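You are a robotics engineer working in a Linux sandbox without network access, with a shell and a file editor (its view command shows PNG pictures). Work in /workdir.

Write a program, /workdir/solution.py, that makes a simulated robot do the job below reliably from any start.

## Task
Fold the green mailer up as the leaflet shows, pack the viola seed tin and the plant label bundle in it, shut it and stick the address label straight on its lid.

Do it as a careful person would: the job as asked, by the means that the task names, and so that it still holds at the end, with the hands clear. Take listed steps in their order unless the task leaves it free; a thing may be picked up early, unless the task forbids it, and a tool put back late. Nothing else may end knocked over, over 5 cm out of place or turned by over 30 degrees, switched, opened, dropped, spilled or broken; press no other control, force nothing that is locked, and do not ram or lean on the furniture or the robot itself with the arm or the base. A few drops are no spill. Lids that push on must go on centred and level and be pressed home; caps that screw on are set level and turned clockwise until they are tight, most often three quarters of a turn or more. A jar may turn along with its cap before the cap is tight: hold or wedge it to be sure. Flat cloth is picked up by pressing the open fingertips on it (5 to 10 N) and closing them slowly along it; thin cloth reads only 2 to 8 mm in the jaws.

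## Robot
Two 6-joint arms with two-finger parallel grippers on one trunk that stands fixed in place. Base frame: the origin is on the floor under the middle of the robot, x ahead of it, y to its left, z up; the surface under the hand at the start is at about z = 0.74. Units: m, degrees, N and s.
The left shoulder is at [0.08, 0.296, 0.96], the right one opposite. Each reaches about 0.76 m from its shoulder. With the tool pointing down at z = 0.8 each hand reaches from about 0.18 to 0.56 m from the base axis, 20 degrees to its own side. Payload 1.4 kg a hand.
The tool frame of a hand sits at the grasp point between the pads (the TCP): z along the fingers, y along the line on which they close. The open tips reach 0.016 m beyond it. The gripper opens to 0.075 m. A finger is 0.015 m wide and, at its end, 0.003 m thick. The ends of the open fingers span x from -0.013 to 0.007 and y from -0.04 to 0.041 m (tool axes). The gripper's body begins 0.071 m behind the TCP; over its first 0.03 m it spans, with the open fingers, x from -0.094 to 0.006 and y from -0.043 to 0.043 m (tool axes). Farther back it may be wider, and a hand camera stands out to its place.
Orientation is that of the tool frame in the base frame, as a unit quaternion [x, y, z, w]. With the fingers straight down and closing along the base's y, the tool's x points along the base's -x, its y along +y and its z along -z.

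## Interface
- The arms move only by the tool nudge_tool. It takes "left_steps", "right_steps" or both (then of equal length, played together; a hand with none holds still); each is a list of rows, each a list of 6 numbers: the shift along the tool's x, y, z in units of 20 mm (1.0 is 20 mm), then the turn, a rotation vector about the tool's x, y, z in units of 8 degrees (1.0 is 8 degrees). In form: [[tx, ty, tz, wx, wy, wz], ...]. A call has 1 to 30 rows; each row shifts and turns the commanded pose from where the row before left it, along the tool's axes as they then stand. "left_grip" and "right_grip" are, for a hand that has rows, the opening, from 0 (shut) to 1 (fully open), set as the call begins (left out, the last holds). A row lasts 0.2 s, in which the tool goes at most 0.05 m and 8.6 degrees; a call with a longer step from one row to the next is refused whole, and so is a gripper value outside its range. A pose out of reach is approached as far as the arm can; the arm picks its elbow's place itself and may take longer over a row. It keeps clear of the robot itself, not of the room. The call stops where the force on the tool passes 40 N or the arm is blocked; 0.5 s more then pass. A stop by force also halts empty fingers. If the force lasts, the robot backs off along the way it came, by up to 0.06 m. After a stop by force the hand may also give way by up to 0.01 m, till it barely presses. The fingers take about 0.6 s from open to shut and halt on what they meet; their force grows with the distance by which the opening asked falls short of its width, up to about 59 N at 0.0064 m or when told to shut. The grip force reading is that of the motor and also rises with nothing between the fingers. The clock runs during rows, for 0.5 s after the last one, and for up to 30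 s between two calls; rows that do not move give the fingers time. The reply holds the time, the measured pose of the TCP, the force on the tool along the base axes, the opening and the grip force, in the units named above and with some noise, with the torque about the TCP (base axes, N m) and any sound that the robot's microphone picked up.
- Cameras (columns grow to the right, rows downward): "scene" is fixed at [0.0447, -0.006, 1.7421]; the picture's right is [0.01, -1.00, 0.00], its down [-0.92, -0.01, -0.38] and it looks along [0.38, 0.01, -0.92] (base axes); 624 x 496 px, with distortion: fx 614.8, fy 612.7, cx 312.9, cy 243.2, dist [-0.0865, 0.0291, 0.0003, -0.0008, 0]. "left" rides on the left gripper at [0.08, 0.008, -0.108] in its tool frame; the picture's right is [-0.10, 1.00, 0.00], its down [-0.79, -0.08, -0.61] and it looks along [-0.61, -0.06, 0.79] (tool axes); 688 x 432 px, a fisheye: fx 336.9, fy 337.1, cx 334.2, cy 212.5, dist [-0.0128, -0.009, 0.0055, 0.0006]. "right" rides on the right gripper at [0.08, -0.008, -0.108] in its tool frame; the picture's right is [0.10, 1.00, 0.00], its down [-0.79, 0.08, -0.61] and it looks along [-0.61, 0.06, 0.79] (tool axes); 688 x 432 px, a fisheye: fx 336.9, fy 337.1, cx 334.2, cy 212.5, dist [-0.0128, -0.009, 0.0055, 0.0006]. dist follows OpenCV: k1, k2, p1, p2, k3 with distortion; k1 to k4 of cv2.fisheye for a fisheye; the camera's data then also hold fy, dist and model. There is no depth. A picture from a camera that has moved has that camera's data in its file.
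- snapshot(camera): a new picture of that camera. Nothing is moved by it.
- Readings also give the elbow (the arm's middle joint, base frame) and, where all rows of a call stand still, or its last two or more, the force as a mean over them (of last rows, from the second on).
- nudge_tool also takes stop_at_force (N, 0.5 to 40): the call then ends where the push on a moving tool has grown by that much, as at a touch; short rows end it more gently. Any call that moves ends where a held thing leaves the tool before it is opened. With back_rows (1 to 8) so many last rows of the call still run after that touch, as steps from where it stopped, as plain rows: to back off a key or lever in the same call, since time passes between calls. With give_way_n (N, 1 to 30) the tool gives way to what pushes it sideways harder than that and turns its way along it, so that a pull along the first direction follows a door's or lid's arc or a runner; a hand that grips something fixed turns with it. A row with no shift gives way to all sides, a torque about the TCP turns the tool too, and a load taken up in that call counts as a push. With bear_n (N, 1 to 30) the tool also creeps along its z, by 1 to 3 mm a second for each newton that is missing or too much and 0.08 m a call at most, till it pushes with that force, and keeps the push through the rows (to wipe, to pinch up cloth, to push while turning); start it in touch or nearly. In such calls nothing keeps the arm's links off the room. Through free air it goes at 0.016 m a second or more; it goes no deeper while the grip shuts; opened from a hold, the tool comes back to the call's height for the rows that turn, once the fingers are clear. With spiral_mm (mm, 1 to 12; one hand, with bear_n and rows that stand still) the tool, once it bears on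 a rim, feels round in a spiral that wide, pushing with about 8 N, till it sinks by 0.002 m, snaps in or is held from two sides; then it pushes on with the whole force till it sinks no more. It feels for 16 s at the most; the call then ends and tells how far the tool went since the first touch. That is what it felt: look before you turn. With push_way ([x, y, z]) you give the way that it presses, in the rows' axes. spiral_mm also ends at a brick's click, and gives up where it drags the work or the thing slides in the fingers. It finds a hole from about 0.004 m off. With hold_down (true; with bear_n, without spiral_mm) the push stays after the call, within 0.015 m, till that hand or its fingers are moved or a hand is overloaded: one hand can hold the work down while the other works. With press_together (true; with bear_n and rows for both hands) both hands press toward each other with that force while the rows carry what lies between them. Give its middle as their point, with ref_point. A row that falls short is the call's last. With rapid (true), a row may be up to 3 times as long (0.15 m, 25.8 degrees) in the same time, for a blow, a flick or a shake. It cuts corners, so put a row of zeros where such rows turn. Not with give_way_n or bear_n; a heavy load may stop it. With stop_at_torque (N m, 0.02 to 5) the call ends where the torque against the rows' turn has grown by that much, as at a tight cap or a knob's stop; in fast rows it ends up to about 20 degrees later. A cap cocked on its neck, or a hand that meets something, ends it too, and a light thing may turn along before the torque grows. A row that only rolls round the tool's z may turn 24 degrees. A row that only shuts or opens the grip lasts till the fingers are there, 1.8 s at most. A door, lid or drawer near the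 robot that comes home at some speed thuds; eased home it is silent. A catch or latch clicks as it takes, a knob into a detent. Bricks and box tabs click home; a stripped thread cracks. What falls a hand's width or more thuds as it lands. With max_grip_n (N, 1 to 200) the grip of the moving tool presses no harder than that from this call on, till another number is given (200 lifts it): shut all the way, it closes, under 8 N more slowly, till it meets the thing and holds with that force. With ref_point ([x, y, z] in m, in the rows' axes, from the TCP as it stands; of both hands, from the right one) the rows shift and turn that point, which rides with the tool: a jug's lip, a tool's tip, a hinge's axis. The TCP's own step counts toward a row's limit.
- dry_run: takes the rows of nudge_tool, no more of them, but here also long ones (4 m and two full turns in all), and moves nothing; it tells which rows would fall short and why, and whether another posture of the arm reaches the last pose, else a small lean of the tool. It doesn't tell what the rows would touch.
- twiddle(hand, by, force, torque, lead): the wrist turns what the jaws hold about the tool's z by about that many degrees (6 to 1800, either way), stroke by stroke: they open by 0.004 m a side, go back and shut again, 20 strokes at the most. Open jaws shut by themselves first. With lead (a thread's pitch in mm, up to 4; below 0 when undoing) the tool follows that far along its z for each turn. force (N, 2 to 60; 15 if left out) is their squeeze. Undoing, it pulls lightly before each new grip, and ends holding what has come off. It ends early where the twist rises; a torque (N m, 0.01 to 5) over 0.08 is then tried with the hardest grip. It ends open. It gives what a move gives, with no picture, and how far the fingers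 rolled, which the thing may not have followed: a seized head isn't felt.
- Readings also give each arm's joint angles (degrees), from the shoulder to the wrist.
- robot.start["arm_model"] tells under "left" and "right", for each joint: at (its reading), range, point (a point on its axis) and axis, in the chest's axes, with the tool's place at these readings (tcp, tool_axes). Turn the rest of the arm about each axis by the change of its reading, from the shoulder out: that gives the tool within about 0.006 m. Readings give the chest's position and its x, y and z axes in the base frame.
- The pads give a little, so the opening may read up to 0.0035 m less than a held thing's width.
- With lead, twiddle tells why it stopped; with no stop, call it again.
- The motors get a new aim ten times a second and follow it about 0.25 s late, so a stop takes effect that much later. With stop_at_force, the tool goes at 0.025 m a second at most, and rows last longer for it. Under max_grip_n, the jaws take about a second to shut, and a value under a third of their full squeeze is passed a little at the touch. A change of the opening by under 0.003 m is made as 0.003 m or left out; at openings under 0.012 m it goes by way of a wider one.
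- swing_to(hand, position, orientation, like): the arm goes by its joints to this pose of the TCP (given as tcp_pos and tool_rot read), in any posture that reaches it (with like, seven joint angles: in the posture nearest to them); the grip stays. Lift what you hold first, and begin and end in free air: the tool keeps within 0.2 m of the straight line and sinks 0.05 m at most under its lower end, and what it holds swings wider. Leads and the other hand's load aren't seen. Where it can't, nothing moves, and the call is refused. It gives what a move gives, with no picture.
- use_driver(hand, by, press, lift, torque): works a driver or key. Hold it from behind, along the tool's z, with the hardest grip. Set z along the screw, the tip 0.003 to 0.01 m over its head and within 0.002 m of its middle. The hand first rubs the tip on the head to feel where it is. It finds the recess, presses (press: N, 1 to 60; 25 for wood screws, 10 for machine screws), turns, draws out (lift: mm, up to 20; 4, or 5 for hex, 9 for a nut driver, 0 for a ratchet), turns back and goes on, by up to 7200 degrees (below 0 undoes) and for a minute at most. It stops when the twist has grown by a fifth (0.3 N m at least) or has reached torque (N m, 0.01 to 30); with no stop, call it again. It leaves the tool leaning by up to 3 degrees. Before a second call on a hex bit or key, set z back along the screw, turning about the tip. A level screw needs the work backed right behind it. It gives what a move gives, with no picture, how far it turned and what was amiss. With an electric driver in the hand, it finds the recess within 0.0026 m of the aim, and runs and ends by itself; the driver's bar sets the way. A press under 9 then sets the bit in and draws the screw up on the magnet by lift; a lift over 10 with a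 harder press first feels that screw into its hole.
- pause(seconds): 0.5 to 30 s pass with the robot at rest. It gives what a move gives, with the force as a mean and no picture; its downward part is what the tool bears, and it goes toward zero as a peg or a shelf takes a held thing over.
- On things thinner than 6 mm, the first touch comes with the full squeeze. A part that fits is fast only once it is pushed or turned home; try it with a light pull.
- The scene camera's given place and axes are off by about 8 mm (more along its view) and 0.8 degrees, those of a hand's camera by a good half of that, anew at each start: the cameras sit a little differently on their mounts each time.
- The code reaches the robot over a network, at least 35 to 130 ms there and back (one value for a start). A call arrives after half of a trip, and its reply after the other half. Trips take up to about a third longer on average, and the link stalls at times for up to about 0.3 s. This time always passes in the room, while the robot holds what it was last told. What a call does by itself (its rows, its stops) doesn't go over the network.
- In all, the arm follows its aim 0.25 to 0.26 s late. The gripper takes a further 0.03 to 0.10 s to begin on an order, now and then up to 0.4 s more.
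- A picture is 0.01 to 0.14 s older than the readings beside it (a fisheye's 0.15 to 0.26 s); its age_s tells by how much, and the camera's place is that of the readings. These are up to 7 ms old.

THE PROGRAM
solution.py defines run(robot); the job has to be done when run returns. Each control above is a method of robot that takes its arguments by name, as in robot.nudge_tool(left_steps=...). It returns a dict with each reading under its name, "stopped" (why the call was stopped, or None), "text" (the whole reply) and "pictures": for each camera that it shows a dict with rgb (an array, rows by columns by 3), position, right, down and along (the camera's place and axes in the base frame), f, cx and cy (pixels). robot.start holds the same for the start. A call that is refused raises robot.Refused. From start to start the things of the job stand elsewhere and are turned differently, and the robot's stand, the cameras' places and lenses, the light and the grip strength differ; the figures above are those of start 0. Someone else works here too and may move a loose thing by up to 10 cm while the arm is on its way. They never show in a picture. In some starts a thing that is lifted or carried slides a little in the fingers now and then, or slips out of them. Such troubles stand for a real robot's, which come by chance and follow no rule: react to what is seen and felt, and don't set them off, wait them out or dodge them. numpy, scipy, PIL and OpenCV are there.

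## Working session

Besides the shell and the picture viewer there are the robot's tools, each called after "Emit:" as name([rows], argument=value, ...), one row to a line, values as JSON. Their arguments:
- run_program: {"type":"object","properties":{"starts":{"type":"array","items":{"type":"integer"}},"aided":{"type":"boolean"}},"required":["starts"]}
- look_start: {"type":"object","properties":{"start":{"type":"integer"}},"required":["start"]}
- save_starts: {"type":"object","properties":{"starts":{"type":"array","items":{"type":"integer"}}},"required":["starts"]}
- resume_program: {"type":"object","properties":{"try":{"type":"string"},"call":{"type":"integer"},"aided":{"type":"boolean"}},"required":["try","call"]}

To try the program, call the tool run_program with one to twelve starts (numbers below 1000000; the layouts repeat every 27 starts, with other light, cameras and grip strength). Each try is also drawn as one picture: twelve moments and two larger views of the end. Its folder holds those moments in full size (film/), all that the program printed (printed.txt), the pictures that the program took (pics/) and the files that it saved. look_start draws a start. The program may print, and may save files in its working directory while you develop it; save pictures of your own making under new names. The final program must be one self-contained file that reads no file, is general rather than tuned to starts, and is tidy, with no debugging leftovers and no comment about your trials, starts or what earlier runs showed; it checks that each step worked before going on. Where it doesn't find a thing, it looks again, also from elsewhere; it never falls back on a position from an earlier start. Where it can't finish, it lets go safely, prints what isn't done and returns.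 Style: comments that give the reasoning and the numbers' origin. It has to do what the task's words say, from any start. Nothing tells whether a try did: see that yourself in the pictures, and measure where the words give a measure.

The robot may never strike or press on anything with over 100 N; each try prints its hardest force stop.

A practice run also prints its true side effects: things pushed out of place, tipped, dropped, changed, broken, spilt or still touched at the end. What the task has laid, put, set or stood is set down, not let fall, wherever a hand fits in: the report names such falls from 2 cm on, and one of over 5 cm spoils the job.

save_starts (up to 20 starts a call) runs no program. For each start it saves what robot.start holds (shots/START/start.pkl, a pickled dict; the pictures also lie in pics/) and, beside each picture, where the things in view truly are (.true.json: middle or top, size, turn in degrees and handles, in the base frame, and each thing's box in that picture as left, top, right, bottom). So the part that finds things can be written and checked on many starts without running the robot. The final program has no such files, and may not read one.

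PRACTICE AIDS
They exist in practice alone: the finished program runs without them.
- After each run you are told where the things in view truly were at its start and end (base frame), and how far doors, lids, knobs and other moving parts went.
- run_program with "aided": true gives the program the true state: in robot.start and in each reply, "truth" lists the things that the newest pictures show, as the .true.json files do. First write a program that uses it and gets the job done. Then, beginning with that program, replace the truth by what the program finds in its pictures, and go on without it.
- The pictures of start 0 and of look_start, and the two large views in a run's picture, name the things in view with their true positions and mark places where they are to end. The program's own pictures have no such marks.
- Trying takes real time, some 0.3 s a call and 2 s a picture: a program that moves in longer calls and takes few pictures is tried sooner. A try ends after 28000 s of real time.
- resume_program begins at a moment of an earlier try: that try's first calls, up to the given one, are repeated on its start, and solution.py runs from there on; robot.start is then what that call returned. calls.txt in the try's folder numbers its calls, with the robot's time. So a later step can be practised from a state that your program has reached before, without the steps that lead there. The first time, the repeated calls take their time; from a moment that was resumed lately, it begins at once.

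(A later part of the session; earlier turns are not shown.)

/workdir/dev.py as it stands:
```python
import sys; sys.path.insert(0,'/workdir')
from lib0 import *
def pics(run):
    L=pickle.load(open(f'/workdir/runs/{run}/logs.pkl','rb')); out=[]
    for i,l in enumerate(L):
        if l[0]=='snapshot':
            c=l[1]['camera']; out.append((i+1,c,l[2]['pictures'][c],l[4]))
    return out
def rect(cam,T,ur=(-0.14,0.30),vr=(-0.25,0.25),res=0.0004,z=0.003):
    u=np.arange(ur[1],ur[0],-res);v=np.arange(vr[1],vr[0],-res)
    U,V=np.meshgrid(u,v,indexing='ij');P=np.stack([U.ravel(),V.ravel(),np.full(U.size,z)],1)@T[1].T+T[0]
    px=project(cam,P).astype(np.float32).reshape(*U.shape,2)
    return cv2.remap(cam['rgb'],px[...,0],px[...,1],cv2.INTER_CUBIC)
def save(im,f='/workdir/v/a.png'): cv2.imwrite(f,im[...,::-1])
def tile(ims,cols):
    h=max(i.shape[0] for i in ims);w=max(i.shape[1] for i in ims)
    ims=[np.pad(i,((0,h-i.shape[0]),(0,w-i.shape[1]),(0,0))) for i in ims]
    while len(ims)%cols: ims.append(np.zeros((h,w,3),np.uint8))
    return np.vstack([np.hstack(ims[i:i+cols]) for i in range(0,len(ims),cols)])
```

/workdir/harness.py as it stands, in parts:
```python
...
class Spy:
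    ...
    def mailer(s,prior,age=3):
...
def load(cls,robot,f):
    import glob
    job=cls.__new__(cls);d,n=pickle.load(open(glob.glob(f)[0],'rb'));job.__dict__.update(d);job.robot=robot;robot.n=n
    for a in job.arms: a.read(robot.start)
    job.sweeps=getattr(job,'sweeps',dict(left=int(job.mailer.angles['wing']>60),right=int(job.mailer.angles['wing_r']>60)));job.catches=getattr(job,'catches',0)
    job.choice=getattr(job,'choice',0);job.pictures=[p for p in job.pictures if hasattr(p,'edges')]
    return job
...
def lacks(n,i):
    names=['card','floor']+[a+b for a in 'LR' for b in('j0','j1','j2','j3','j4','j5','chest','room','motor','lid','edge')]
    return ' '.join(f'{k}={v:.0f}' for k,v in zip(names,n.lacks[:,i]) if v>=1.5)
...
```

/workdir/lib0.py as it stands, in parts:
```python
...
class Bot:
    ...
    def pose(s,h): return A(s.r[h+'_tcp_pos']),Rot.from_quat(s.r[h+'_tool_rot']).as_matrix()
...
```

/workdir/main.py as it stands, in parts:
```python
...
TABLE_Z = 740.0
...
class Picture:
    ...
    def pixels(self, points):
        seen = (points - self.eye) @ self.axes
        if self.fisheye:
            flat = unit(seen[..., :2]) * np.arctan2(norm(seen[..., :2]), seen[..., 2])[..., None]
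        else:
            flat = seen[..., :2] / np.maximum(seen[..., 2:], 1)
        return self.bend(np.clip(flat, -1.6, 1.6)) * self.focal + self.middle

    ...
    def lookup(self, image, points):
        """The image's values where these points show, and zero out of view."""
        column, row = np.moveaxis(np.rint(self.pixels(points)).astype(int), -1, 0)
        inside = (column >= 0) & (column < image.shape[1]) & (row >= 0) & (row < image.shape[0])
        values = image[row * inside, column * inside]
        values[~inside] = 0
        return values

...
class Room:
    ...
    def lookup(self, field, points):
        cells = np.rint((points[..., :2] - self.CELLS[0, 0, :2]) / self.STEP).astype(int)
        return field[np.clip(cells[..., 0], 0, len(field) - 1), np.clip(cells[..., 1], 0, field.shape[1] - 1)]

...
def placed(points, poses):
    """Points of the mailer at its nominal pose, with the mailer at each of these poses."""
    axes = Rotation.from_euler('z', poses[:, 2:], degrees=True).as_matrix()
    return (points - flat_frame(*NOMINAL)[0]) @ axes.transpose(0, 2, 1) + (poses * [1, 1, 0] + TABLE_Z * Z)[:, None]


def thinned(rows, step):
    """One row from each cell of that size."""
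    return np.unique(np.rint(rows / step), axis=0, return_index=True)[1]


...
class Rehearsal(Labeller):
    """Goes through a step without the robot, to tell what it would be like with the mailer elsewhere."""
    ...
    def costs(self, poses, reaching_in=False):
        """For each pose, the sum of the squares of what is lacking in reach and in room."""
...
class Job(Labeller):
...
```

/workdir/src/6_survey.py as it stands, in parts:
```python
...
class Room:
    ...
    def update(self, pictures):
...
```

```bash
cd /workdir && cat hv.py | head -30; cat pc.py | head -20; sed -n 1,91p src/5_watch.py
```

```text
"hv.py run step thing n1 n2 ...: the sighting in the hand pictures of these calls"
import sys,glob,os,json,pickle
from harness import *
from dev import tile,save as sv
run,step,thing=sys.argv[1:4];thing=globals()[thing]
d=glob.glob(f'/workdir/runs/{run}*')[0]
job=Job.__new__(Job);job.__dict__.update(pickle.load(open(f'{d}/s{step}.ck','rb'))[0])
cam=job.hand_for(thing).name
fs=sorted(glob.glob(f'{d}/pics/*_{cam}.png'),key=lambda f:int(os.path.basename(f).split('_')[0]))
L=[(m,r) for name,k,r,m in pickle.load(open(d+'/logs.pkl','rb')) if name=='snapshot' and k['camera']==cam];fs=fs[-len(L):]
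def pic(n):
    f=fs[[m for m,_ in L].index(n)];j=json.load(open(f[:-3]+'json'));j=j.get('camera',j);j['rgb']=cv2.imread(f)[...,::-1].copy();return job.picture(cam,j),j['rgb']
if __name__=='__main__':
  ims=[];print('known',job.room.places[thing][0],np.degrees(np.arctan2(*job.room.places[thing][1][1::-1,0])).round())
  for m,r in L:
    if int(sys.argv[4])<=m<=int(sys.argv[5]):
        p,rgb=pic(m);s=locate(thing,p,flat_frame(*job.room.places[thing][0][:2],0),140)
        print(m,round(float(s.score),2),s.frame[0],round(s.yaw,1),[(t['centre'],t['yaw']) for t in r.get('truth',[]) if t['name']==thing.name]);ims.append(cv2.resize(rgb,(516,324)))
  sv(tile(ims[:6],3))
"pc.py run:n[:cam] ... tile the program's pictures of log call n (or the last before), cropped about the mailer"
import sys,glob,re,os,pickle
from dev import *
ims=[]
for a in sys.argv[1:]:
    r,n,*c=a.split(':');c=c[0] if c else 'scene'
    d=glob.glob(f'/workdir/runs/{r}*')[0];fs=sorted(glob.glob(f'{d}/pics/*_{c}.png'),key=lambda f:int(os.path.basename(f).split('_')[0]))
    ns=[m for name,k,_,m in pickle.load(open(d+'/logs.pkl','rb')) if name=='snapshot' and k['camera']==c]
    fs=fs[-len(ns):];i=max(i for i,m in enumerate(ns) if m<=int(n));im=cv2.imread(fs[i])[...,::-1];print(ns[i],os.path.basename(fs[i]),end='; ')
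    ims.append(cv2.resize(im[90:450,110:530],None,fx=1.3,fy=1.3,interpolation=cv2.INTER_CUBIC) if c=='scene' else cv2.resize(im,(546,343)))
save(tile(ims,min(3,len(ims))))
# ---------------------------------------------------------------------------- following the mailer

def misfit(mailer, pictures, reach):
    """Counts the edge points farther than about reach from the model, and the model's points on background."""
    total, dots = 0.0, mailer.dots()
    for picture in pictures:
        match = match_edges(mailer, picture, picture.eye, picture.axes)
        squares = (match.gap / np.where(match.firm, reach, 0.6 * reach)) ** 2
        total += np.where(match.firm, 1, 0.4) @ (squares / (1 + squares)) + 2 * picture.lookup(picture.background, dots).sum()
    return total


def explained(mailer, pictures):
    """The share of the outline in all pictures that the model accounts for."""
    matches = [match_edges(mailer, picture, picture.eye, picture.axes) for picture in pictures]
    hits = np.concatenate([(abs(m.gap) < 3 + m.depth / 250)[m.firm] for m in matches])
    return hits.sum() / max(len(hits), 60)


def refit(before, pictures, expected, locked, unsure=False):
    """Creases just worked on may be anywhere from where they were to beyond where they are
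    expected, and after a mishap any crease may be anywhere. They are scanned through that span,
    and then everything is polished together."""
    if unsure:
        expected = {**before.angles, **expected}
    if before.angles['back'] > 45:  # the upright lid sways at any touch, and its end is far out
        expected = {'lid': before.angles['lid'], **expected}
    doubts = {crease: 20 if crease in expected else 4 for crease in CREASES if crease not in locked}
    spans = {crease: (0, 90) if unsure else sorted((before.angles[crease], expected[crease]))
             for crease in doubts if crease in expected}

    def cost(mailer, reach):
        return misfit(mailer, pictures, reach) + sum(abs(mailer.angles[c] - expected[c]) for c in spans) / 10

    def scan(mailer, reach):
        for crease, (low, high) in spans.items():
            tries = [mailer.with_angles(**{crease: angle}) for angle in np.arange(low - 15, high + 25, 6)]
            mailer = min([mailer] + tries, key=lambda m: cost(m, reach))
        return mailer

    def polish(mailer, reaches):
        mailer = fit_mailer(mailer, pictures, (20, 20, 10), doubts, (0.8, 0.2), reaches).mailer
        # Seen edge-on, a wall could lean inward by any amount, but it never rests beyond upright.
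        return mailer.with_angles(**{wall: min(mailer.angles[wall], 92) for wall in ('front', 'back')})

    starts = [before.with_angles(**expected), before][:1 + (len(spans) > 1)]
    rough = [polish(scan(start, 7), (16, 10, 7)) for start in starts]
    return polish(scan(min(rough, key=lambda m: cost(m, 4)), 3.5), (7, 5, 3, 2))


class Watcher(Rig):
    """Keeps the mailer's pose and crease angles up to date."""

    def __init__(self, robot):
        super().__init__(robot)
        self.locked = set()  # creases that can no longer move, or no longer be seen
        self.expected = {}  # creases worked on since the last look, and where they should be now

    def angles(self, arm):
        """The crease angles, with this arm's side under the left side's names."""
        return {name: self.mailer.angles[arm.own(name)] for name in CREASES if not name.endswith('_r')}

    def lock(self, arm, **angles):
        angles = {arm.own(name): angle for name, angle in angles.items()}
        self.mailer = self.mailer.with_angles(**angles)
        self.locked = self.locked | set(angles)

    def expect(self, arm, **angles):
        self.expected = {**self.expected, **{arm.own(name): angle for name, angle in angles.items()}}

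    def look(self, *more, unsure=False):
        """Refit the mailer to new pictures. An arm that pushes bends unread, so its camera is left out."""
        cameras = ['scene'] + [arm.name for arm in self.arms if not arm.push.any()]
        self.pictures = [*map(self.picture, cameras), *more]
        self.mailer, self.expected = self.track(self.pictures, self.expected, unsure), {}

    def confirm(self, arm, *more, **least):
        """Look, and make sure that these creases are folded at least so far."""
        self.look(*more)
        for name, angle in least.items():
            self.check(self.angles(arm)[name] >= angle, f'the crease {arm.own(name)} is at {self.angles(arm)[name]:.0f} degrees')

    def track(self, pictures, expected, unsure):
        mailer = refit(self.mailer, pictures, expected, self.locked, unsure)
        if explained(mailer, pictures) < 0.7:  # it may have been moved: up to 10 cm, and turned
            poses = self.mailer.pose + grid(*[np.arange(-132, 133, 12)] * 2, np.arange(-36, 37, 6))
            moved = Mailer(search_pose(self.mailer.with_angles(**expected), pictures, poses)[0].pose, self.mailer.angles)
            mailer = min(mailer, refit(moved, pictures, expected, self.locked), key=lambda m: misfit(m, pictures, 4))
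        return mailer
```

```bash
cd /workdir && awk '/== s3/{f=1} f' runs/151_start465/log.txt | cut -c1-200 | sed -n 1,30p; sed -n 1,22p runs/151_start465/log.txt | cut -c1-170
```

```text
== s3 fold the front wall call 119 clock 258.4 MB 461
   plan [402.  -2.  10.] Rj5=3
123 LOOK [374   0   7] bw=92 l=-1 tf=5 lbe=-10 llw=-0 rlw=3 low=3 POSE [-23.5   1.2  -2.9] ex 0.40
123 TROUBLE While trying to fold the front wall: the mailer was not under the hand.
142 LOOK [392  -1   8] fw=51 l=-10 lfe=-31 rfe=-34 lbe=-20 rbe=-8 llw=-8 rlw=-16 lwt=-6 rwt=10 liw=-3 riw=-7 POSE [-9.6 -0.  -2.3] ERR lfe=-31(-1) rfe=-34(1) lbe=-20(-12) rlw=-16(0) lwt=-6(0) rwt=10(1
   plan [392.  -1.   8.] Rj5=3 Redge=9
   plan -> [450.   0.  -4.]
149 LOOK [455   1   0] fw=33 tf=8 lfe=-27 rbe=-4 POSE [-7.3  0.5 -2. ] ERR lfe=-27(0) rfe=-33(1) lbe=-19(-12) rlw=-16(0) rwt=9(1) riw=-7(-0) ex 0.74
153 LOOK [462  -1   2] fw=22 rlw=-9 liw=-1 ERR fw=22(0) bw=92(81) l=-11(7) lfe=-29(0) lbe=-19(-12) rwt=8(1) riw=-7(-0)
157   pinched fw=0 lbe=-12 lfe=0 riw=-0 low=0 bw=81 rwt=1 rfe=1 lwt=0 l=7 | d [0. 1.] 0 L[11 41  4][-2  0  1]g75.0 R[-82 104  27][-1 -1  3]g0.0
157 TROUBLE While trying to fold the front wall: the right jaws shut on 0.0 mm.
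177 LOOK [462   0   2] tf=2 rbe=-13 llw=-5 rlw=0 rwt=5 riw=-4
181 LOOK [463  -1   2] 
185   edge3 riw=-0 rwt=1 | d [-0.  1.] 0 L[-81 111   4][-5  1  1]g25.7 R[-63 103  11][-1  1  0]g75.0
188   prised low=3 rfe=74 | d [0. 2.] 0 L[-81 111   5][-4  1  2]g25.7 R[-69  63  53][-7 -6 -4]g75.0
191 LOOK [463  -1   2] rfe=34 rwt=4 riw=-3
196 LOOK [463  -1   2] bw=77
200   pinched riw=-0 rwt=1 | d [0. 1.] 0 L[17 40  4][-1  1  1]g74.7 R[-88 106  14][0 1 2]g2.0
202   top fw=97 row=-7 rfe=10 | d [14.  2.] -8 L[28 37  7][ 9 -3  4]g74.5 R[-47 105  37][-1 -3  2]g2.2
  ! 205 right hand out of reach, approached as far as the arm can: row 1 (row 1: the arm can't take that pose from this posture; short by 
208 LOOK [477  -4  -4] fw=52 rfe=28 llw=-2 row=-1 rwt=5
212   pinched rwt=-0 rfe=17 | d [2. 2.] 0 L[10 41  4][10 -2  1]g74.7 R[-69 109  32][1 2 0]g2.0
214   top fw=142 lfe=-14 low=0 rfe=-34 | d [-2.  2.] -1 L[24 40  5][24 -4  2]g74.7 R[-33 103  32][-9 -1  8]g5.5
228 LOOK [478  -3  -1] fw=88 lfe=1 rfe=-5 rwt=4 riw=-3 ERR lfe=1(-13)
== s4 fold the right ears call 228 clock 530.9 MB 484
   plan [478.  -3.  -1.] Rroom=18
   plan -> [410.   0.   0.]
235 LOOK [423   0   0] fw=77 lfe=-8
239 LOOK [423   0   0]  ERR fw=78(87)
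242   front_ear lfe=-13 rwt=1 rfe=143 | d [-0.  0.] 0 L[ 6 35  6][-2  2  3]g40.5 R[-34  68  31][3 5 0]g0.0
== s1 lift the back wall call 59 clock 111.0 MB 232
   plan [398.   8. -10.] Rroom=46
   plan -> [400.   0.  16.]
66 LOOK [402  -2  10] 
   plan [402.  -2.  10.] Lj2=2
70 LOOK [403  -1  10] 
74   edge3  | d [-1. -1.] 0 L[191  98  13][-2  0  1]g75.0 R[146  41   5][-3  0  2]g29.5
77   prised llw=95 | d [-1. -1.] 0 L[190  43  67][ -4 -19   6]g75.0 R[146  41   5][-3  0  2]g29.7
80 LOOK [405  -1  10] lbe=3 llw=47
85 LOOK [405   0  10] 
89   pinched llw=36 | d [-3. -1.] 0 L[170  97  13][ 0 -1  0]g2.5 R[ 0 49 -2][-5  3 -5]g0.0
91   top llw=6 bw=93 | d [-3. -1.] 0 L[ 40 104 113][ 1  2 -4]g2.5 R[ 0 49 -2][-5  3 -5]g0.0
99 LOOK [403  -2  10] bw=48 llw=30
== s2 fold the back wall call 99 clock 200.9 MB 461
103 LOOK [403  -2  10] rbe=3
108   pinched llw=26 | d [ 0. -0.] 0 L[124 101  94][ 1  1 -1]g2.5 R[  6 142   1][-4  2 -2]g0.0
111   top rbe=-14 lbe=-14 llw=-31 | d [0. 0.] 0 L[-50  97  56][ 5 -2 13]g2.5 R[  6 142   1][-3  2 -2]g0.0
119 LOOK [402  -2  10] bw=88 l=7 rbe=-11 llw=-4
== s3 fold the front wall call 119 clock 258.4 MB 461
   plan [402.  -2.  10.] Rj5=3
123 LOOK [374   0   7] bw=92 l=-1 tf=5 lbe=-10 llw=-0 rlw=3 low=3 POSE [-23.5   1.2  -2.9] ex 0.40
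123 TROUBLE While trying to fold the front wall: the mailer was not under the hand.
```

```bash
cd /workdir && python pc.py 151_start465:119 151_start465:123 151_start465:123:right 151_start465:142 151_start465:142:left 151_start465:142:right; echo; cat t8.py | head -20; ls t*.py; head -20 tk.py
```

```text
117 135_scene.png; 122 141_scene.png; 123 142_right.png; 140 160_scene.png; 141 161_left.png; 142 162_right.png; 
import sys,glob,os,json
from harness import *
from dev import tile,save as sv
def shot(f):
    j=json.load(open(f[:-3]+'json'));j=j.get('camera',j);j['rgb']=cv2.imread(f)[...,::-1].copy();return j
def masks(p):
    im=p.rgb.copy()//2;im[p.table]=(150,110,60);im[p.mailer]=(0,200,0);im[(p.background>0)&~p.table]=(90,90,200)
    rays,_,firm=p.edges;px=p.pixels(p.eye+100*rays@p.axes.T)
    for (x,y),f in zip(px,firm): cv2.circle(im,(int(x),int(y)),1,(255,0,0) if f else (255,255,0),-1)
    return im
if __name__=='__main__':
  d=glob.glob(f'runs/{sys.argv[1]}*')[0];cam=sys.argv[2]
  fs=sorted(glob.glob(d+f'/pics/*_{cam}.png'),key=lambda f:int(os.path.basename(f).split('_')[0]))[:12];ims=[]
  for f in fs:
    try:
        p=Picture(shot(f));print(os.path.basename(f),'table',p.table_colour,'card',np.median(p.rgb[p.mailer],0) if p.mailer.any() else None,'firm',p.edges[2].sum(),'sat',(p.rgb.max(2)>=254).mean().round(2));ims.append(cv2.resize(masks(p),(413,259)))
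    except Trouble as e: print(f,e)
  sv(tile(ims,4))
t1.py
t10.py
t2.py
t3.py
t4.py
t5.py
t6.py
t7.py
t8.py
t9.py
tc.py
tk.py
tk1.py
tp.py
ts.py
tv.py
tv2.py
"tracker test on recorded looks: tk.py chain run..."
from harness import *
import glob
def looks(runs):
    for r in runs:
        for l in pickle.load(open(glob.glob(f'/workdir/runs/{r}*/looks.pkl')[0],'rb')): yield r,l
def overlay(p,m,col=(255,0,0),im=None):
    im=(np.clip(p.raw/255*1.5,0,1)**0.8*255).astype(np.uint8).copy() if im is None else im
    for e in m.edges.reshape(-1,2,3):
        cv2.polylines(im,[np.rint(p.pixels(np.linspace(*e,8))*4).astype(np.int32)],False,col,1,cv2.LINE_AA,2)
    return im
if __name__=='__main__':
    for r,l in looks(sys.argv[1:]):
        P=[unslim(d) for d in l['pictures']];true=Mailer(*l['true']);t=time.time()
        m=refit(Mailer(*l['prior']),P,l['spans'],())
        print(r,l['n'],f'{time.time()-t:.1f}s',m.pose-true.pose,f'ex {explained(m,P):.2f}/{explained(true,P):.2f}',' '.join(f'{LONG[k]}={m.angles[k]:.0f}({true.angles[k]:.0f})' for k in CREASES if abs(m.angles[k]-true.angles[k])>4.5))
```

View /workdir/v/a.png

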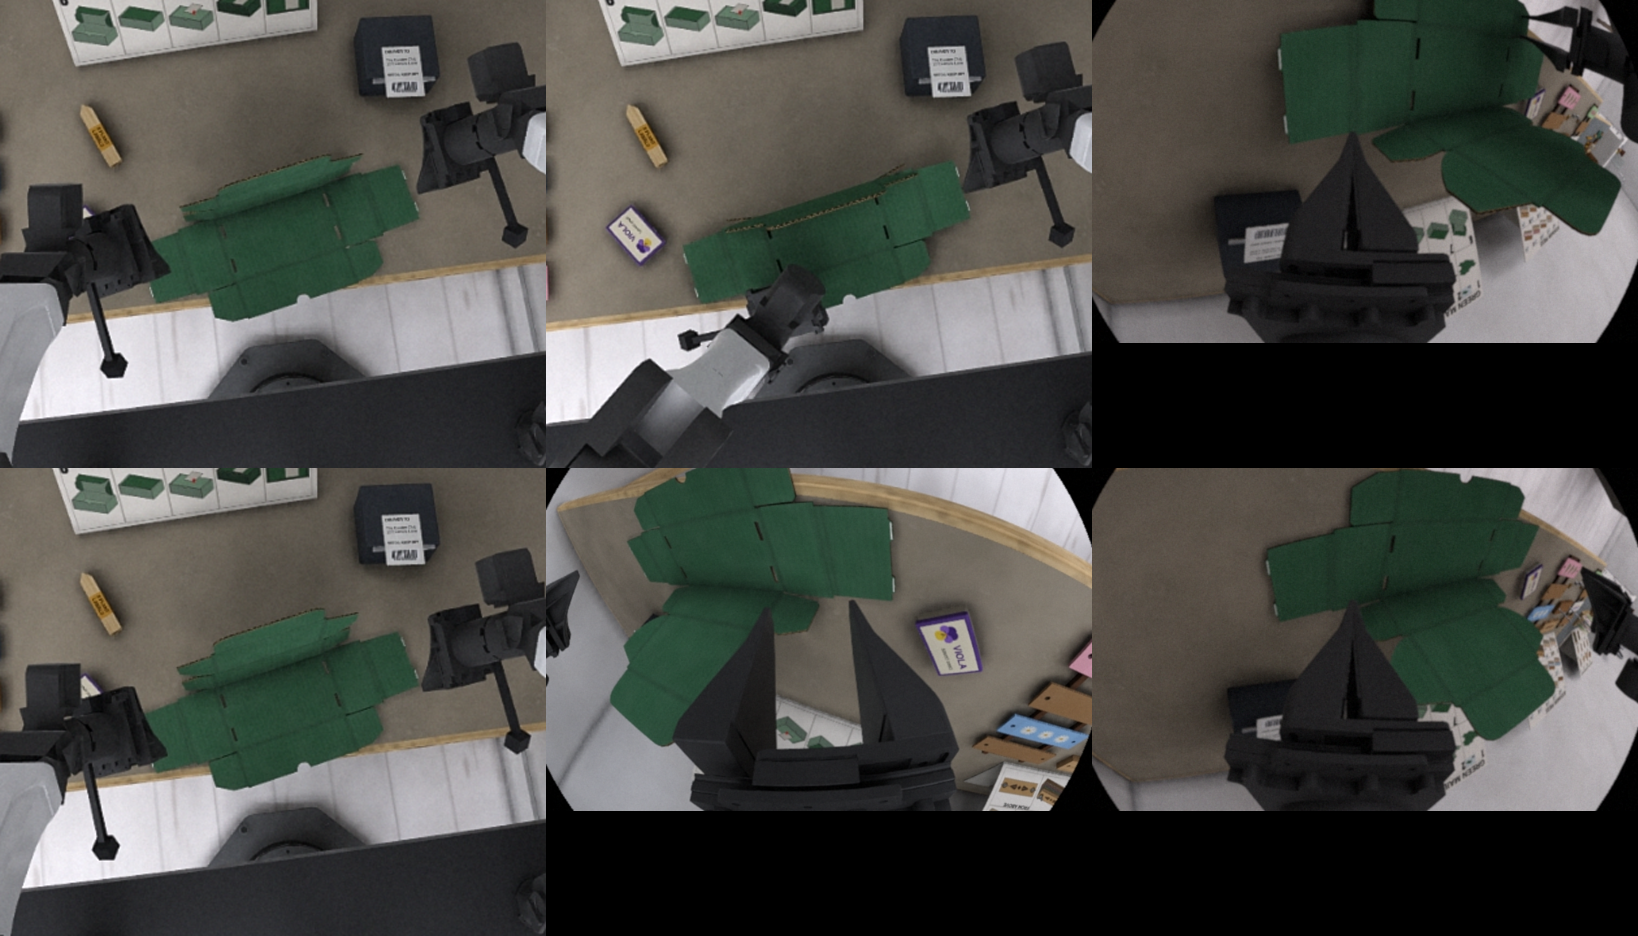

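```bash
cd /workdir && python - <<'E'
import pickle,numpy as np
L=pickle.load(open('runs/151_start465/logs.pkl','rb'))
for name,k,r,n in L:
    if 117<=n<=126:
        print(n,name,k.get('camera',''),r.get('clock'),r.get('left_tcp_pos'),r.get('left_force'),r.get('left_joint angles'))
        if n in(117,122,123):
          for t in r.get('truth',[]):
            if 'mailer' in t['name'] and 'centre' in t: print('     ',t['name'][13:],t['centre'],t.get('now'),t.get('tilt'))
E
```

```text
117 snapshot scene None None None None
       [0.399, 0.002, 0.741] None 0
      left lid wing [0.432, 0.114, 0.855] -4.7 None
      right lid wing [0.469, -0.091, 0.855] 0.4 None
      left inner wall [0.363, 0.19, 0.742] -0.1 None
      right inner wall [0.434, -0.186, 0.742] -0.0 None
      left wall top [0.37, 0.157, 0.742] 0.3 None
      right wall top [0.428, -0.153, 0.742] 1.1 None
      left outer wall [0.376, 0.124, 0.741] 0.0 None
      right outer wall [0.422, -0.12, 0.741] -0.0 None
      left back ear [0.436, 0.124, 0.77] -11.8 None
      right back ear [0.478, -0.098, 0.77] -11.8 None
      left front ear [0.297, 0.098, 0.742] 0.0 None
118 snapshot left None None None None
119 snapshot right None None None None
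120 nudge_tool  272.7 [0.3025, 0.1022, 0.7825] [0.8, 0.0, 1.1] [45.5, 15.6, 0.0, 140.3, -0.2, 93.0, -35.3]
121 nudge_tool  275.2 [0.3006, 0.1026, 0.7587] [-2.9, 1.6, 22.8] [45.9, 20.8, 0.0, 141.7, -6.6, 93.5, -35.1]
122 snapshot scene None None None None
       [0.395, 0.002, 0.769] None 15
      left front ear [0.296, 0.098, 0.741] -0.0 None
      left outer wall [0.373, 0.124, 0.762] 0.1 None
      left wall top [0.367, 0.157, 0.76] 0.3 None
      right inner wall [0.429, -0.186, 0.779] -0.0 None
      left inner wall [0.361, 0.19, 0.759] -0.1 None
      right wall top [0.423, -0.153, 0.777] 1.1 None
      right lid wing [0.434, -0.09, 0.897] 0.4 None
      front wall [0.316, -0.014, 0.747] -0.6 None
      right back ear [0.464, -0.098, 0.818] -11.8 None
      right outer wall [0.417, -0.12, 0.775] -0.0 None
      left back ear [0.424, 0.124, 0.806] -11.8 None
123 snapshot right None None None None
       [0.395, 0.002, 0.769] None 15
      left front ear [0.296, 0.098, 0.741] -0.0 None
      left outer wall [0.373, 0.124, 0.762] 0.1 None
      left wall top [0.367, 0.157, 0.76] 0.3 None
      right inner wall [0.429, -0.186, 0.779] -0.0 None
      left inner wall [0.361, 0.19, 0.759] -0.1 None
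      right wall top [0.423, -0.153, 0.777] 1.1 None
      right lid wing [0.434, -0.09, 0.897] 0.4 None
      front wall [0.316, -0.014, 0.747] -0.6 None
      right back ear [0.464, -0.098, 0.818] -11.8 None
      right outer wall [0.417, -0.12, 0.775] -0.0 None
      left back ear [0.424, 0.124, 0.806] -11.8 None
124 nudge_tool  278.1 [0.3023, 0.1015, 0.7608] [-1.6, 1.1, 4.5] [45.9, 20.6, 0.0, 141.2, -5.9, 93.7, -35.0]
125 nudge_tool  281.4 [0.28, 0.1237, 0.8326] [0.1, -0.5, -1.2] [46.3, 0.2, 0.0, 142.6, 13.4, 94.3, -34.8]
126 nudge_tool  282.9 [0.271, 0.1965, 0.8551] [1.5, -1.3, -0.2] [32.7, -16.9, 0.0, 150.4, 22.4, 88.2, -46.9]
```

```bash
cd /workdir && python - <<'E'
from dev import *
import cv2
ims=[cv2.resize(cv2.imread(f'runs/151_start465/pics/{n}_scene.png')[170:370,170:470,::-1],None,fx=2.7,fy=2.7,interpolation=cv2.INTER_CUBIC) for n in (135,141)]
save(tile([(np.clip(i/255*1.5,0,1)**0.8*255).astype(np.uint8) for i in ims],2))
E
```

```text
(no output)
```

View /workdir/v/a.png

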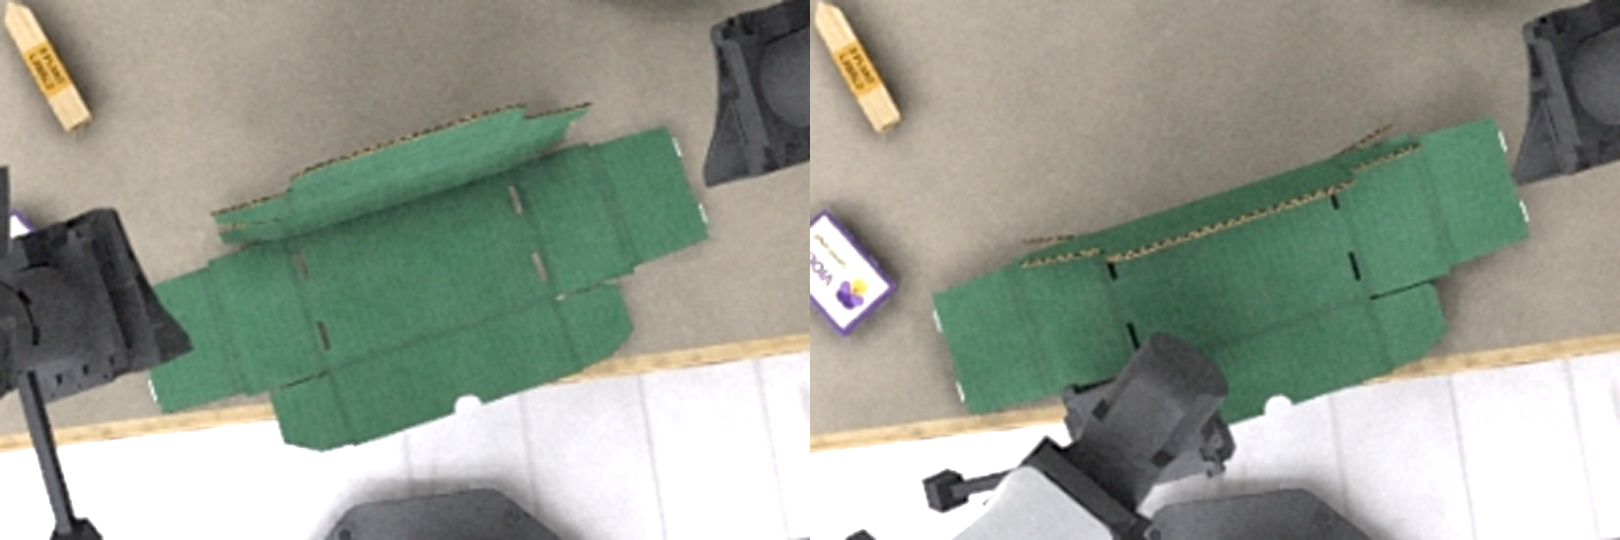

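```bash
cd /workdir && sed -n '/^class Room/,/^class Surveyor/p' src/6_survey.py; sed -n '/^class Picture/,/^def match_edges/p' src/2_vision.py
```

```text
class Room:
    """A map of the table: its edge, and what stands on it in three classes of height."""

    STEP = 5
    CELLS = np.stack(np.meshgrid(np.arange(110, 820, STEP), np.arange(-620, 620, STEP), TABLE_Z, indexing='ij'), -1)[:, :, 0]

    def __init__(self, pictures):
        """The pictures show the flat blank, which counts as bare table."""
        self.times_bare = sum(self.shown(picture, picture.table | picture.mailer) for picture in pictures)
        bare = ndimage.binary_opening(sum(self.shown(picture, picture.table) for picture in pictures) >= 2, iterations=4)
        hull = cv2.convexHull(cv2.findNonZero(bare.astype(np.uint8)))
        self.top = cv2.fillConvexPoly(np.zeros(bare.shape, np.uint8), hull, 1) > 0
        self.outside = self.distances(self.top)
        self.places, self.obstacles = {}, {}

    def shown(self, picture, mask):
        """The cells that show within a mask, slivers aside."""
        return picture.lookup(cv2.morphologyEx(mask.astype(np.uint8), cv2.MORPH_OPEN, np.ones((7, 7))), self.CELLS).astype(int)

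    def distances(self, inside):
        """From that region to each cell; negative within."""
        if not inside.any():
            return np.full(inside.shape, 1000.0)
        return self.STEP * (ndimage.distance_transform_edt(~inside) - ndimage.distance_transform_edt(inside) - 0.5 + inside)

    def under(self, thing, length, width, shift=0):
        if thing not in self.places:
            return np.zeros_like(self.top)
        origin, axes = self.places[thing]
        return (abs((self.CELLS - origin) @ axes - shift * X)[..., :2] < (length / 2, width / 2)).all(-1)

    def update(self, pictures):
        self.times_bare += sum(self.shown(picture, picture.table) for picture in pictures)
        covered = ndimage.binary_opening((self.times_bare < 2) & (self.outside < -10), iterations=2)
        # The feeder stands behind and under the label, which sticks to whatever brushes it.
        feeder = self.distances(self.under(LABEL, 130, 122, 37) | self.under(LABEL, LABEL.length + 16, LABEL.width + 16))
        low = covered | self.under(TIN, TIN.length, TIN.width) | self.under(BUNDLE, BUNDLE.length, BUNDLE.width)
        # The table shows again behind what lies flat, but not behind a standing leaflet.
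        tall = ndimage.binary_propagation(self.CELLS[..., 0] > 780, mask=covered & (feeder > 35)) & covered
        self.obstacles = {25: self.distances(low), LABEL.height: feeder, 400: self.distances(tall)}

    def lookup(self, field, points):
        cells = np.rint((points[..., :2] - self.CELLS[0, 0, :2]) / self.STEP).astype(int)
        return field[np.clip(cells[..., 0], 0, len(field) - 1), np.clip(cells[..., 1], 0, field.shape[1] - 1)]

    def clearance(self, points, credit=0):
        """From each point to the nearest obstacle. All but the low ones may be credited with more."""
        fields = self.lookup(np.stack(list(self.obstacles.values()), -1), points)
        heights = np.array(list(self.obstacles))
        return (np.maximum(fields, points[..., 2:] - TABLE_Z - heights + credit) + credit * (heights > 25)).min(-1)


class Surveyor(Watcher):
class Picture:
    """One picture with its camera's place; eye and axes are corrected by the calibration."""

    def __init__(self, shot, table_colour=None):
        self.focal, self.middle = vec(shot['f'], shot.get('fy', shot['f'])), vec(shot['cx'], shot['cy'])
        self.fisheye = shot.get('model') == 'fisheye'
        self.lens = np.array(shot.get('dist', np.zeros(5)), float)
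        self.eye = 1000 * np.array(shot['position'], float)
        self.axes = Rotation.from_matrix(np.array([shot['right'], shot['down'], shot['along']]).T).as_matrix()
        self.told = self.eye, self.axes
        self.rgb, self.table_colour = shot['rgb'], np.ones(3)
        self.table_colour = self.guess_table_colour(self.colours()) if table_colour is None else table_colour
        # A clipped channel is taken to be as bright as the others, so that an overexposed table keeps its hue.
        colours, clipped = self.colours(), self.rgb > CLIPPED
        colours, white = np.where(clipped, colours.max(-1, keepdims=True), colours), clipped.all(-1)
        (red, green, blue), excess = np.moveaxis(colours, -1, 0), (colours @ EXCESS_GREEN).astype(np.float32)
        greenness, blueness = excess / (green + 0.08), (blue - red) / (blue + red + 0.05)
        self.card = greenness > 0.17  # half the card's
        self.table = (abs(greenness) < 0.07) & (abs(blueness) < 0.055) & (green > 0.35) & (green < 1.4) & ~white
        # Where the mailer surely is not. Pale things count only from a hand: from above they may be an arm.
        behind = self.table | (white & (green < 1.4)) | ((green > 1.3) & ~self.card & self.fisheye)
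        self.background = cv2.erode(behind.astype(np.uint8), np.ones((5, 5), np.uint8))
        # The leaflet's green drawings are small patches of their own.
        labels, sizes = cv2.connectedComponentsWithStats(self.card.astype(np.uint8))[1:3]
        self.mailer = self.card & (sizes[labels, cv2.CC_STAT_AREA] > (1500 if self.fisheye else 700))
        self.edges = self.card_edges(excess, green, behind.astype(np.float32))

    def colours(self):
        return cv2.GaussianBlur(self.rgb.astype(np.float32), (0, 0), 0.9) / self.table_colour.astype(np.float32)

    @staticmethod
    def guess_table_colour(rgb):
        """The card is green under any cast. It suggests the table's colour, which is then sought nearby."""
        colours = rgb[::3, ::3].reshape(-1, 3) + 1
        card = colours[colours @ EXCESS_GREEN > 0.25 * colours[:, 1] + 3]
        if len(card) < 100:
            raise Trouble('no green card in view')
        guess = np.median(card, 0) / CARD_COLOUR
        for spread in (0.06, 0.04, 0.04):
            ratio = np.log(colours / guess)
            shade = ratio.mean(1)
            near = (abs(shade) < 0.3) & (norm(ratio - shade[:, None]) < spread) & (colours.max(1) < CLIPPED)
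            guess = np.median(colours[near], 0) if near.sum() > 100 else guess
        return guess

    def bend(self, flat):
        """The lens: ideal image coordinates (angles, in a fisheye) to real ones."""
        r2, k = (flat ** 2).sum(-1, keepdims=True), self.lens
        if self.fisheye:
            return flat * (1 + r2 * (k[0] + r2 * (k[1] + r2 * (k[2] + r2 * k[3]))))
        skew = k[[3, 2]]
        return flat * (1 + r2 * (k[0] + r2 * (k[1] + r2 * k[4])) + 2 * (flat @ skew)[..., None]) + r2 * skew

    def pixels(self, points):
        seen = (points - self.eye) @ self.axes
        if self.fisheye:
            flat = unit(seen[..., :2]) * np.arctan2(norm(seen[..., :2]), seen[..., 2])[..., None]
        else:
            flat = seen[..., :2] / np.maximum(seen[..., 2:], 1)
        return self.bend(np.clip(flat, -1.6, 1.6)) * self.focal + self.middle

    def rays(self, pixels):
        """Unit rays in the camera's own axes."""
        flat = real = (pixels - self.middle) / self.focal
        for _ in range(8):
            flat = flat + real - self.bend(flat)
        if self.fisheye:
            angle = norm(flat)[..., None]
            return np.concatenate([unit(flat) * np.sin(angle), np.cos(angle)], -1)
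        return unit(np.concatenate([flat, np.ones_like(flat[..., :1])], -1))

    def lookup(self, image, points):
        """The image's values where these points show, and zero out of view."""
        column, row = np.moveaxis(np.rint(self.pixels(points)).astype(int), -1, 0)
        inside = (column >= 0) & (column < image.shape[1]) & (row >= 0) & (row < image.shape[0])
        values = image[row * inside, column * inside]
        values[~inside] = 0
        return values

    def card_edges(self, excess, green, behind, most=450):
        """Rays through the card's edges, the direction across each, and which of them are firm.

        Card against background is firm: it must be the mailer's outline. Card against card may be
        an edge or a shadow. Card against anything else may be a hand in front of it, and is left out.
        """
        card = self.mailer.astype(np.float32)
        pixels, inward = ridges(excess, 0.025)
        within, beyond = pixels + 2.5 * inward, pixels - 3.5 * inward
        firm = (sample(card, within) > 0.9) & (sample(behind, beyond) > 0.9) & (sample(behind, beyond - 2 * inward) > 0.5)
        folds, uphill = ridges(np.log(green + 0.25), 0.03)
        inner = (sample(card, folds + 4 * uphill) > 0.9) & (sample(card, folds - 4 * uphill) > 0.9)
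        groups = [np.c_[pixels, inward][firm], np.c_[folds, uphill][inner]]
        groups = [g[np.linspace(0, len(g) - 1, min(len(g), most)).astype(int)] for g in groups]
        found = np.vstack(groups)
        rays = self.rays(found[:, :2])
        along = self.rays(found[:, :2] + found[:, [3, 2]] * [-1, 1])
        return rays, unit(np.cross(rays, along)), np.arange(len(found)) < len(groups[0])


Match = namedtuple('Match', 'gap normal ray depth panel firm')


def match_edges(mailer, picture, eye, axes):
```

```bash
cd /workdir && cat > w12.py <<'E'
"the room map's table top over the first scene picture"
import sys,glob,json
from harness import *
from dev import tile,save as sv
ims=[]
for run in sys.argv[1:]:
    d=glob.glob(f'/workdir/runs/{run}*')[0]
    job=Job.__new__(Job);job.__dict__.update(pickle.load(open(f'{d}/s1.ck','rb'))[0]);p=job.pictures[0];R=job.room
    im=(np.clip(p.rgb/255*1.3,0,1)**0.8*255).astype(np.uint8).copy()
    c=cv2.findContours(R.top.astype(np.uint8),cv2.RETR_EXTERNAL,cv2.CHAIN_APPROX_NONE)[0][0][:,0]
    cv2.polylines(im,[np.rint(p.pixels(R.CELLS[c[:,1],c[:,0]])).astype(np.int32)],True,(255,0,0),1)
    ims.append(cv2.resize(im,(468,372)))
sv(tile(ims,4))
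E
python w12.py 151_start457 151_start458 151_start459 151_start460 151_start461 151_start462 151_start463 151_start464 151_start465 151_start466 150_start453 150_start454; sed -n '/^class Surveyor/,$p' src/6_survey.py
```

```text
class Surveyor(Watcher):
    """Knows where the loose things lie."""

    def __init__(self, robot):
        super().__init__(robot)
        self.room, self.pictures = None, []
        self.loose = [TIN, BUNDLE, LABEL]

    def hand_for(self, thing):
        return self.right if thing is LABEL else self.left

    def notice(self, thing, pictures, reach=None):
        """Note where the thing is, from the first picture that shows it: within reach of where it
        was, or else anywhere on its hand's side of the table."""
        centre = self.room.places[thing][0] if reach else self.hand_for(thing).mirror @ vec(430, 270, 0)
        for picture in pictures:
            if picture.arm in (None, self.hand_for(thing)):
                sighting = locate(thing, picture, flat_frame(*centre[:2], 0), reach or 330)
                if sighting.score > thing.sure:
                    self.room.places[thing] = sighting.frame
                    return True
        return False

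    def sight_at(self, thing, pictures, point, reach, turn=np.eye(3)):
        """The best sighting on a plane that is given in the mailer's frame."""
        origin, axes = self.mailer.frame
        return max((locate(thing, picture, (origin + axes @ point, axes @ turn), reach) for picture in pictures),
                   key=lambda sighting: sighting.score)

    def search(self, thing):
        """Look from one place after another, high enough to pass over the open lid's wings."""
        arm = self.hand_for(thing)
        for x, y in ((260, 340), (420, 330), (500, 420), (330, 480), (480, 270), (260, 200)):
            self.go(arm, To(vec(x, y, 200), leaning(25 * (x > 400), 0)), frame=flat_frame(0, 0, 0), gap=OPEN, stride=35,
                    still=AT_REST)
            if self.notice(thing, [self.picture(arm.name), self.picture('scene')]):
                return
        raise Trouble(f'the {thing.name} was not found')

    def survey(self):
        pictures = self.calibrate()
        self.room, self.pictures = Room(pictures), pictures[-1:]
        for thing in self.loose:
            if not self.notice(thing, sorted(pictures[::-1], key=lambda picture: picture.fisheye)[:10]):
                self.search(thing)
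                self.park(self.hand_for(thing))
        self.room.update(self.pictures)

    def hover(self, thing, approach):
        """Bring the hand over the thing and look again just before touching it: it may have been moved."""
        arm = self.hand_for(thing)
        for _ in range(4):
            approach(self.room.places[thing])
            self.wait(2)  # at full stretch the hand's picture settles later than the motors' readings
            picture = self.picture(arm.name)
            seen = locate(thing, picture, self.room.places[thing], 140)
            # The fingers may hide a part of it, so a lower score will do where it is expected.
            if seen.score > thing.sure - 0.2 and norm(seen.shift) < 15 and abs(seen.yaw) < 10:
                self.room.places[thing] = seen.frame
                return seen.frame
            if not self.notice(thing, [picture], 140):
                self.search(thing)
        raise Trouble(f'the {thing.name} could not be made out from close by')
```

View /workdir/v/a.png

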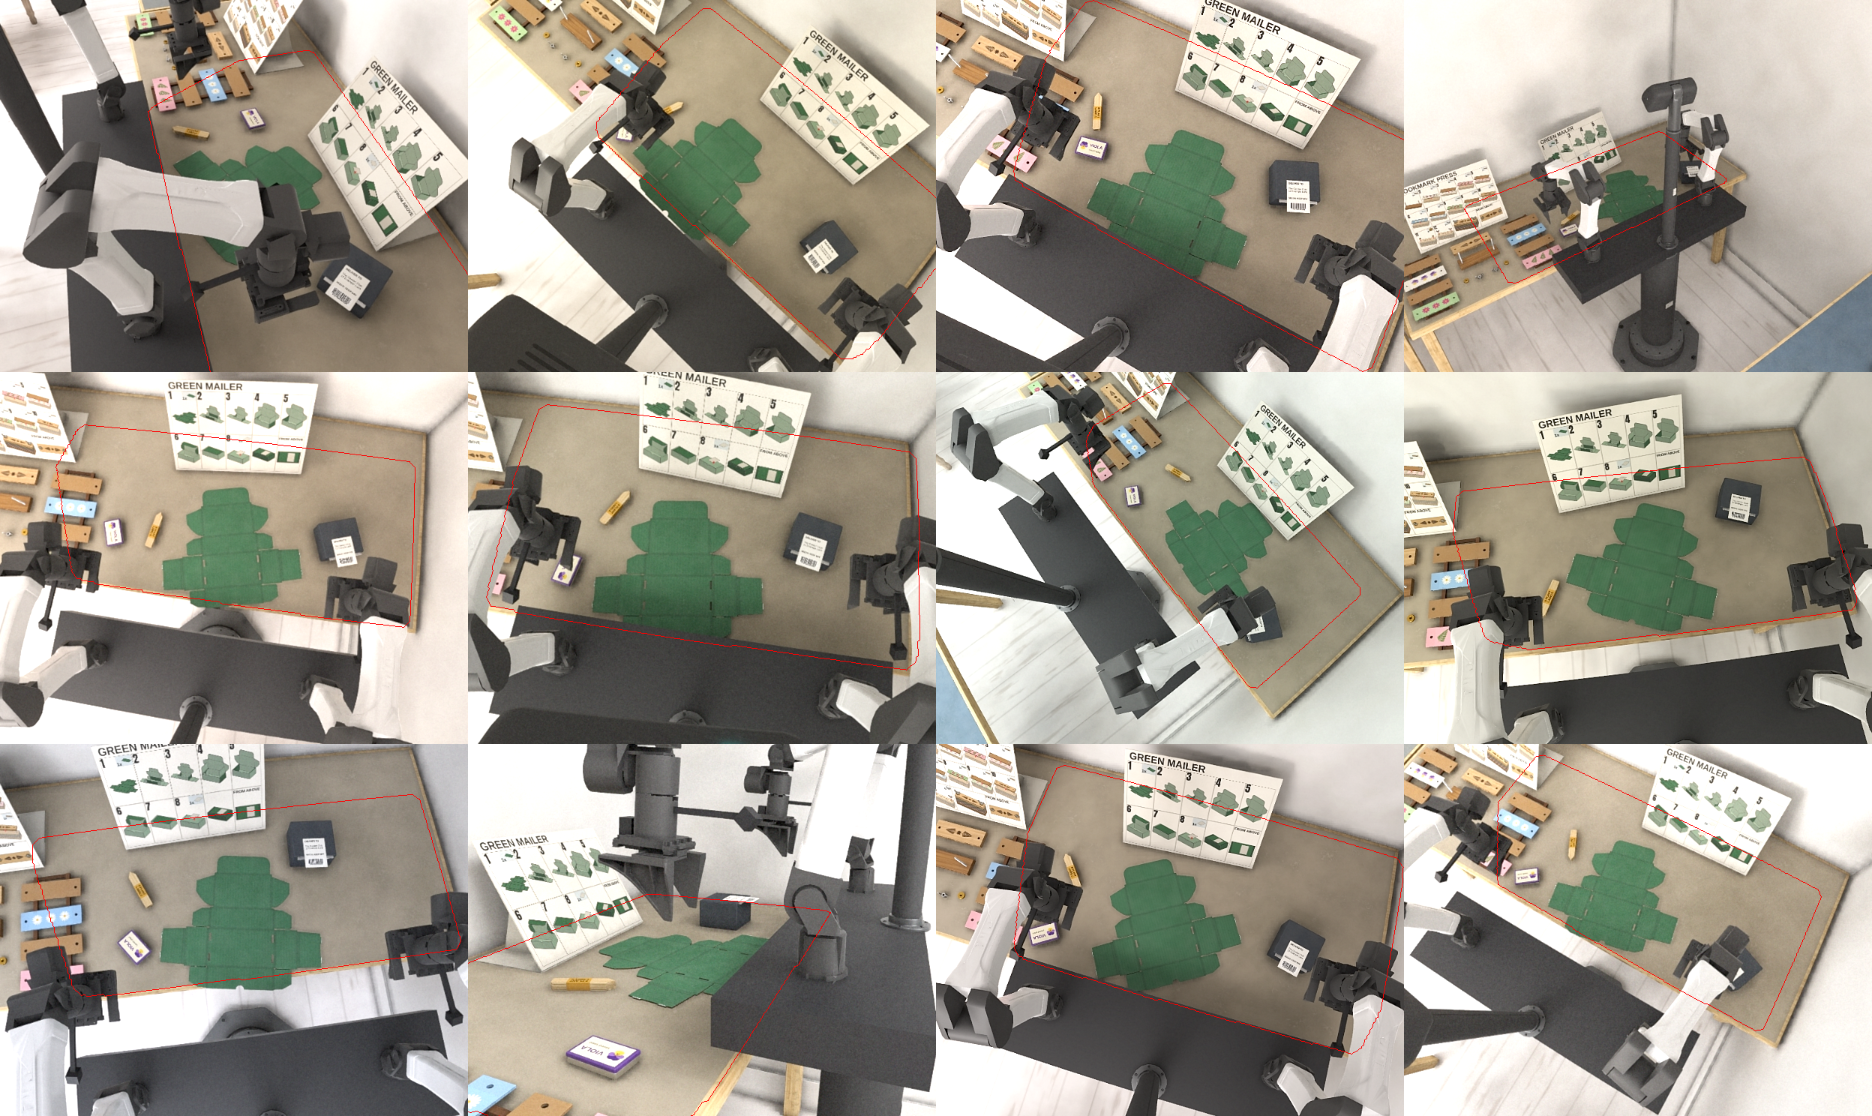

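```bash
cd /workdir && grep -n "FINGER_BALLS\s*=\|^TIP" -A2 src/3_arm.py; cat > w13.py <<'E'
import sys,glob
from harness import *
d=glob.glob('/workdir/runs/151_start465')[0]
job=Job.__new__(Job);job.__dict__.update(pickle.load(open(f'{d}/s3.ck','rb'))[0])
for arm in job.arms:
    r=Rehearsal(job,Job.fold_front_wall,arm);print(arm.name,r.costs(job.mailer.pose[None]),lacks(r,0))
    for a,notes in r.notes.items():
        b=np.array([n[2] for n in notes]).reshape(-1,4);t=b[thinned(b,16)]
        for x in(b,t):
            p=x[x[:,2]<TABLE_Z+12,:3];print('  ',a.name,len(p),job.room.lookup(job.room.outside,placed(p,job.mailer.pose[None])).max(initial=-99).round(),x[:,2].min().round(1))
E
python w13.py
```

```text
18:TIP = vec(-3, 0, 15.5)  # between the ends of the fingers, in tool axes
19-OPEN = 75.0
20-# The hand's bulk as balls, in tool axes with their radii: body, wrist and camera.
--
23:FINGER_BALLS = [(-3, 1, 10, 7), (-17, 4, -24, 17)]  # y is counted from the pad
24-# The robot keeps a fatter hull than that off its own trunk. These balls fit where dry runs fall short.
25-GUARD_BALLS = np.array([[85, 0, -115, 33], [-53, 0, -50, 87], [-33, 0, 0, 63], [-47, 0, -169, 50]])
left [351.8] Lchest=7 Ledge=16 Rlid=6
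   left 6 18.0 743.3
   left 2 18.0 743.3
   right 42 -22.0 744.2
   right 0 -99.0 752.2
right [9.6] Rj5=3
   left 42 18.0 744.2
   left 0 -99.0 752.2
   right 6 -28.0 743.3
   right 2 -28.0 743.3
```

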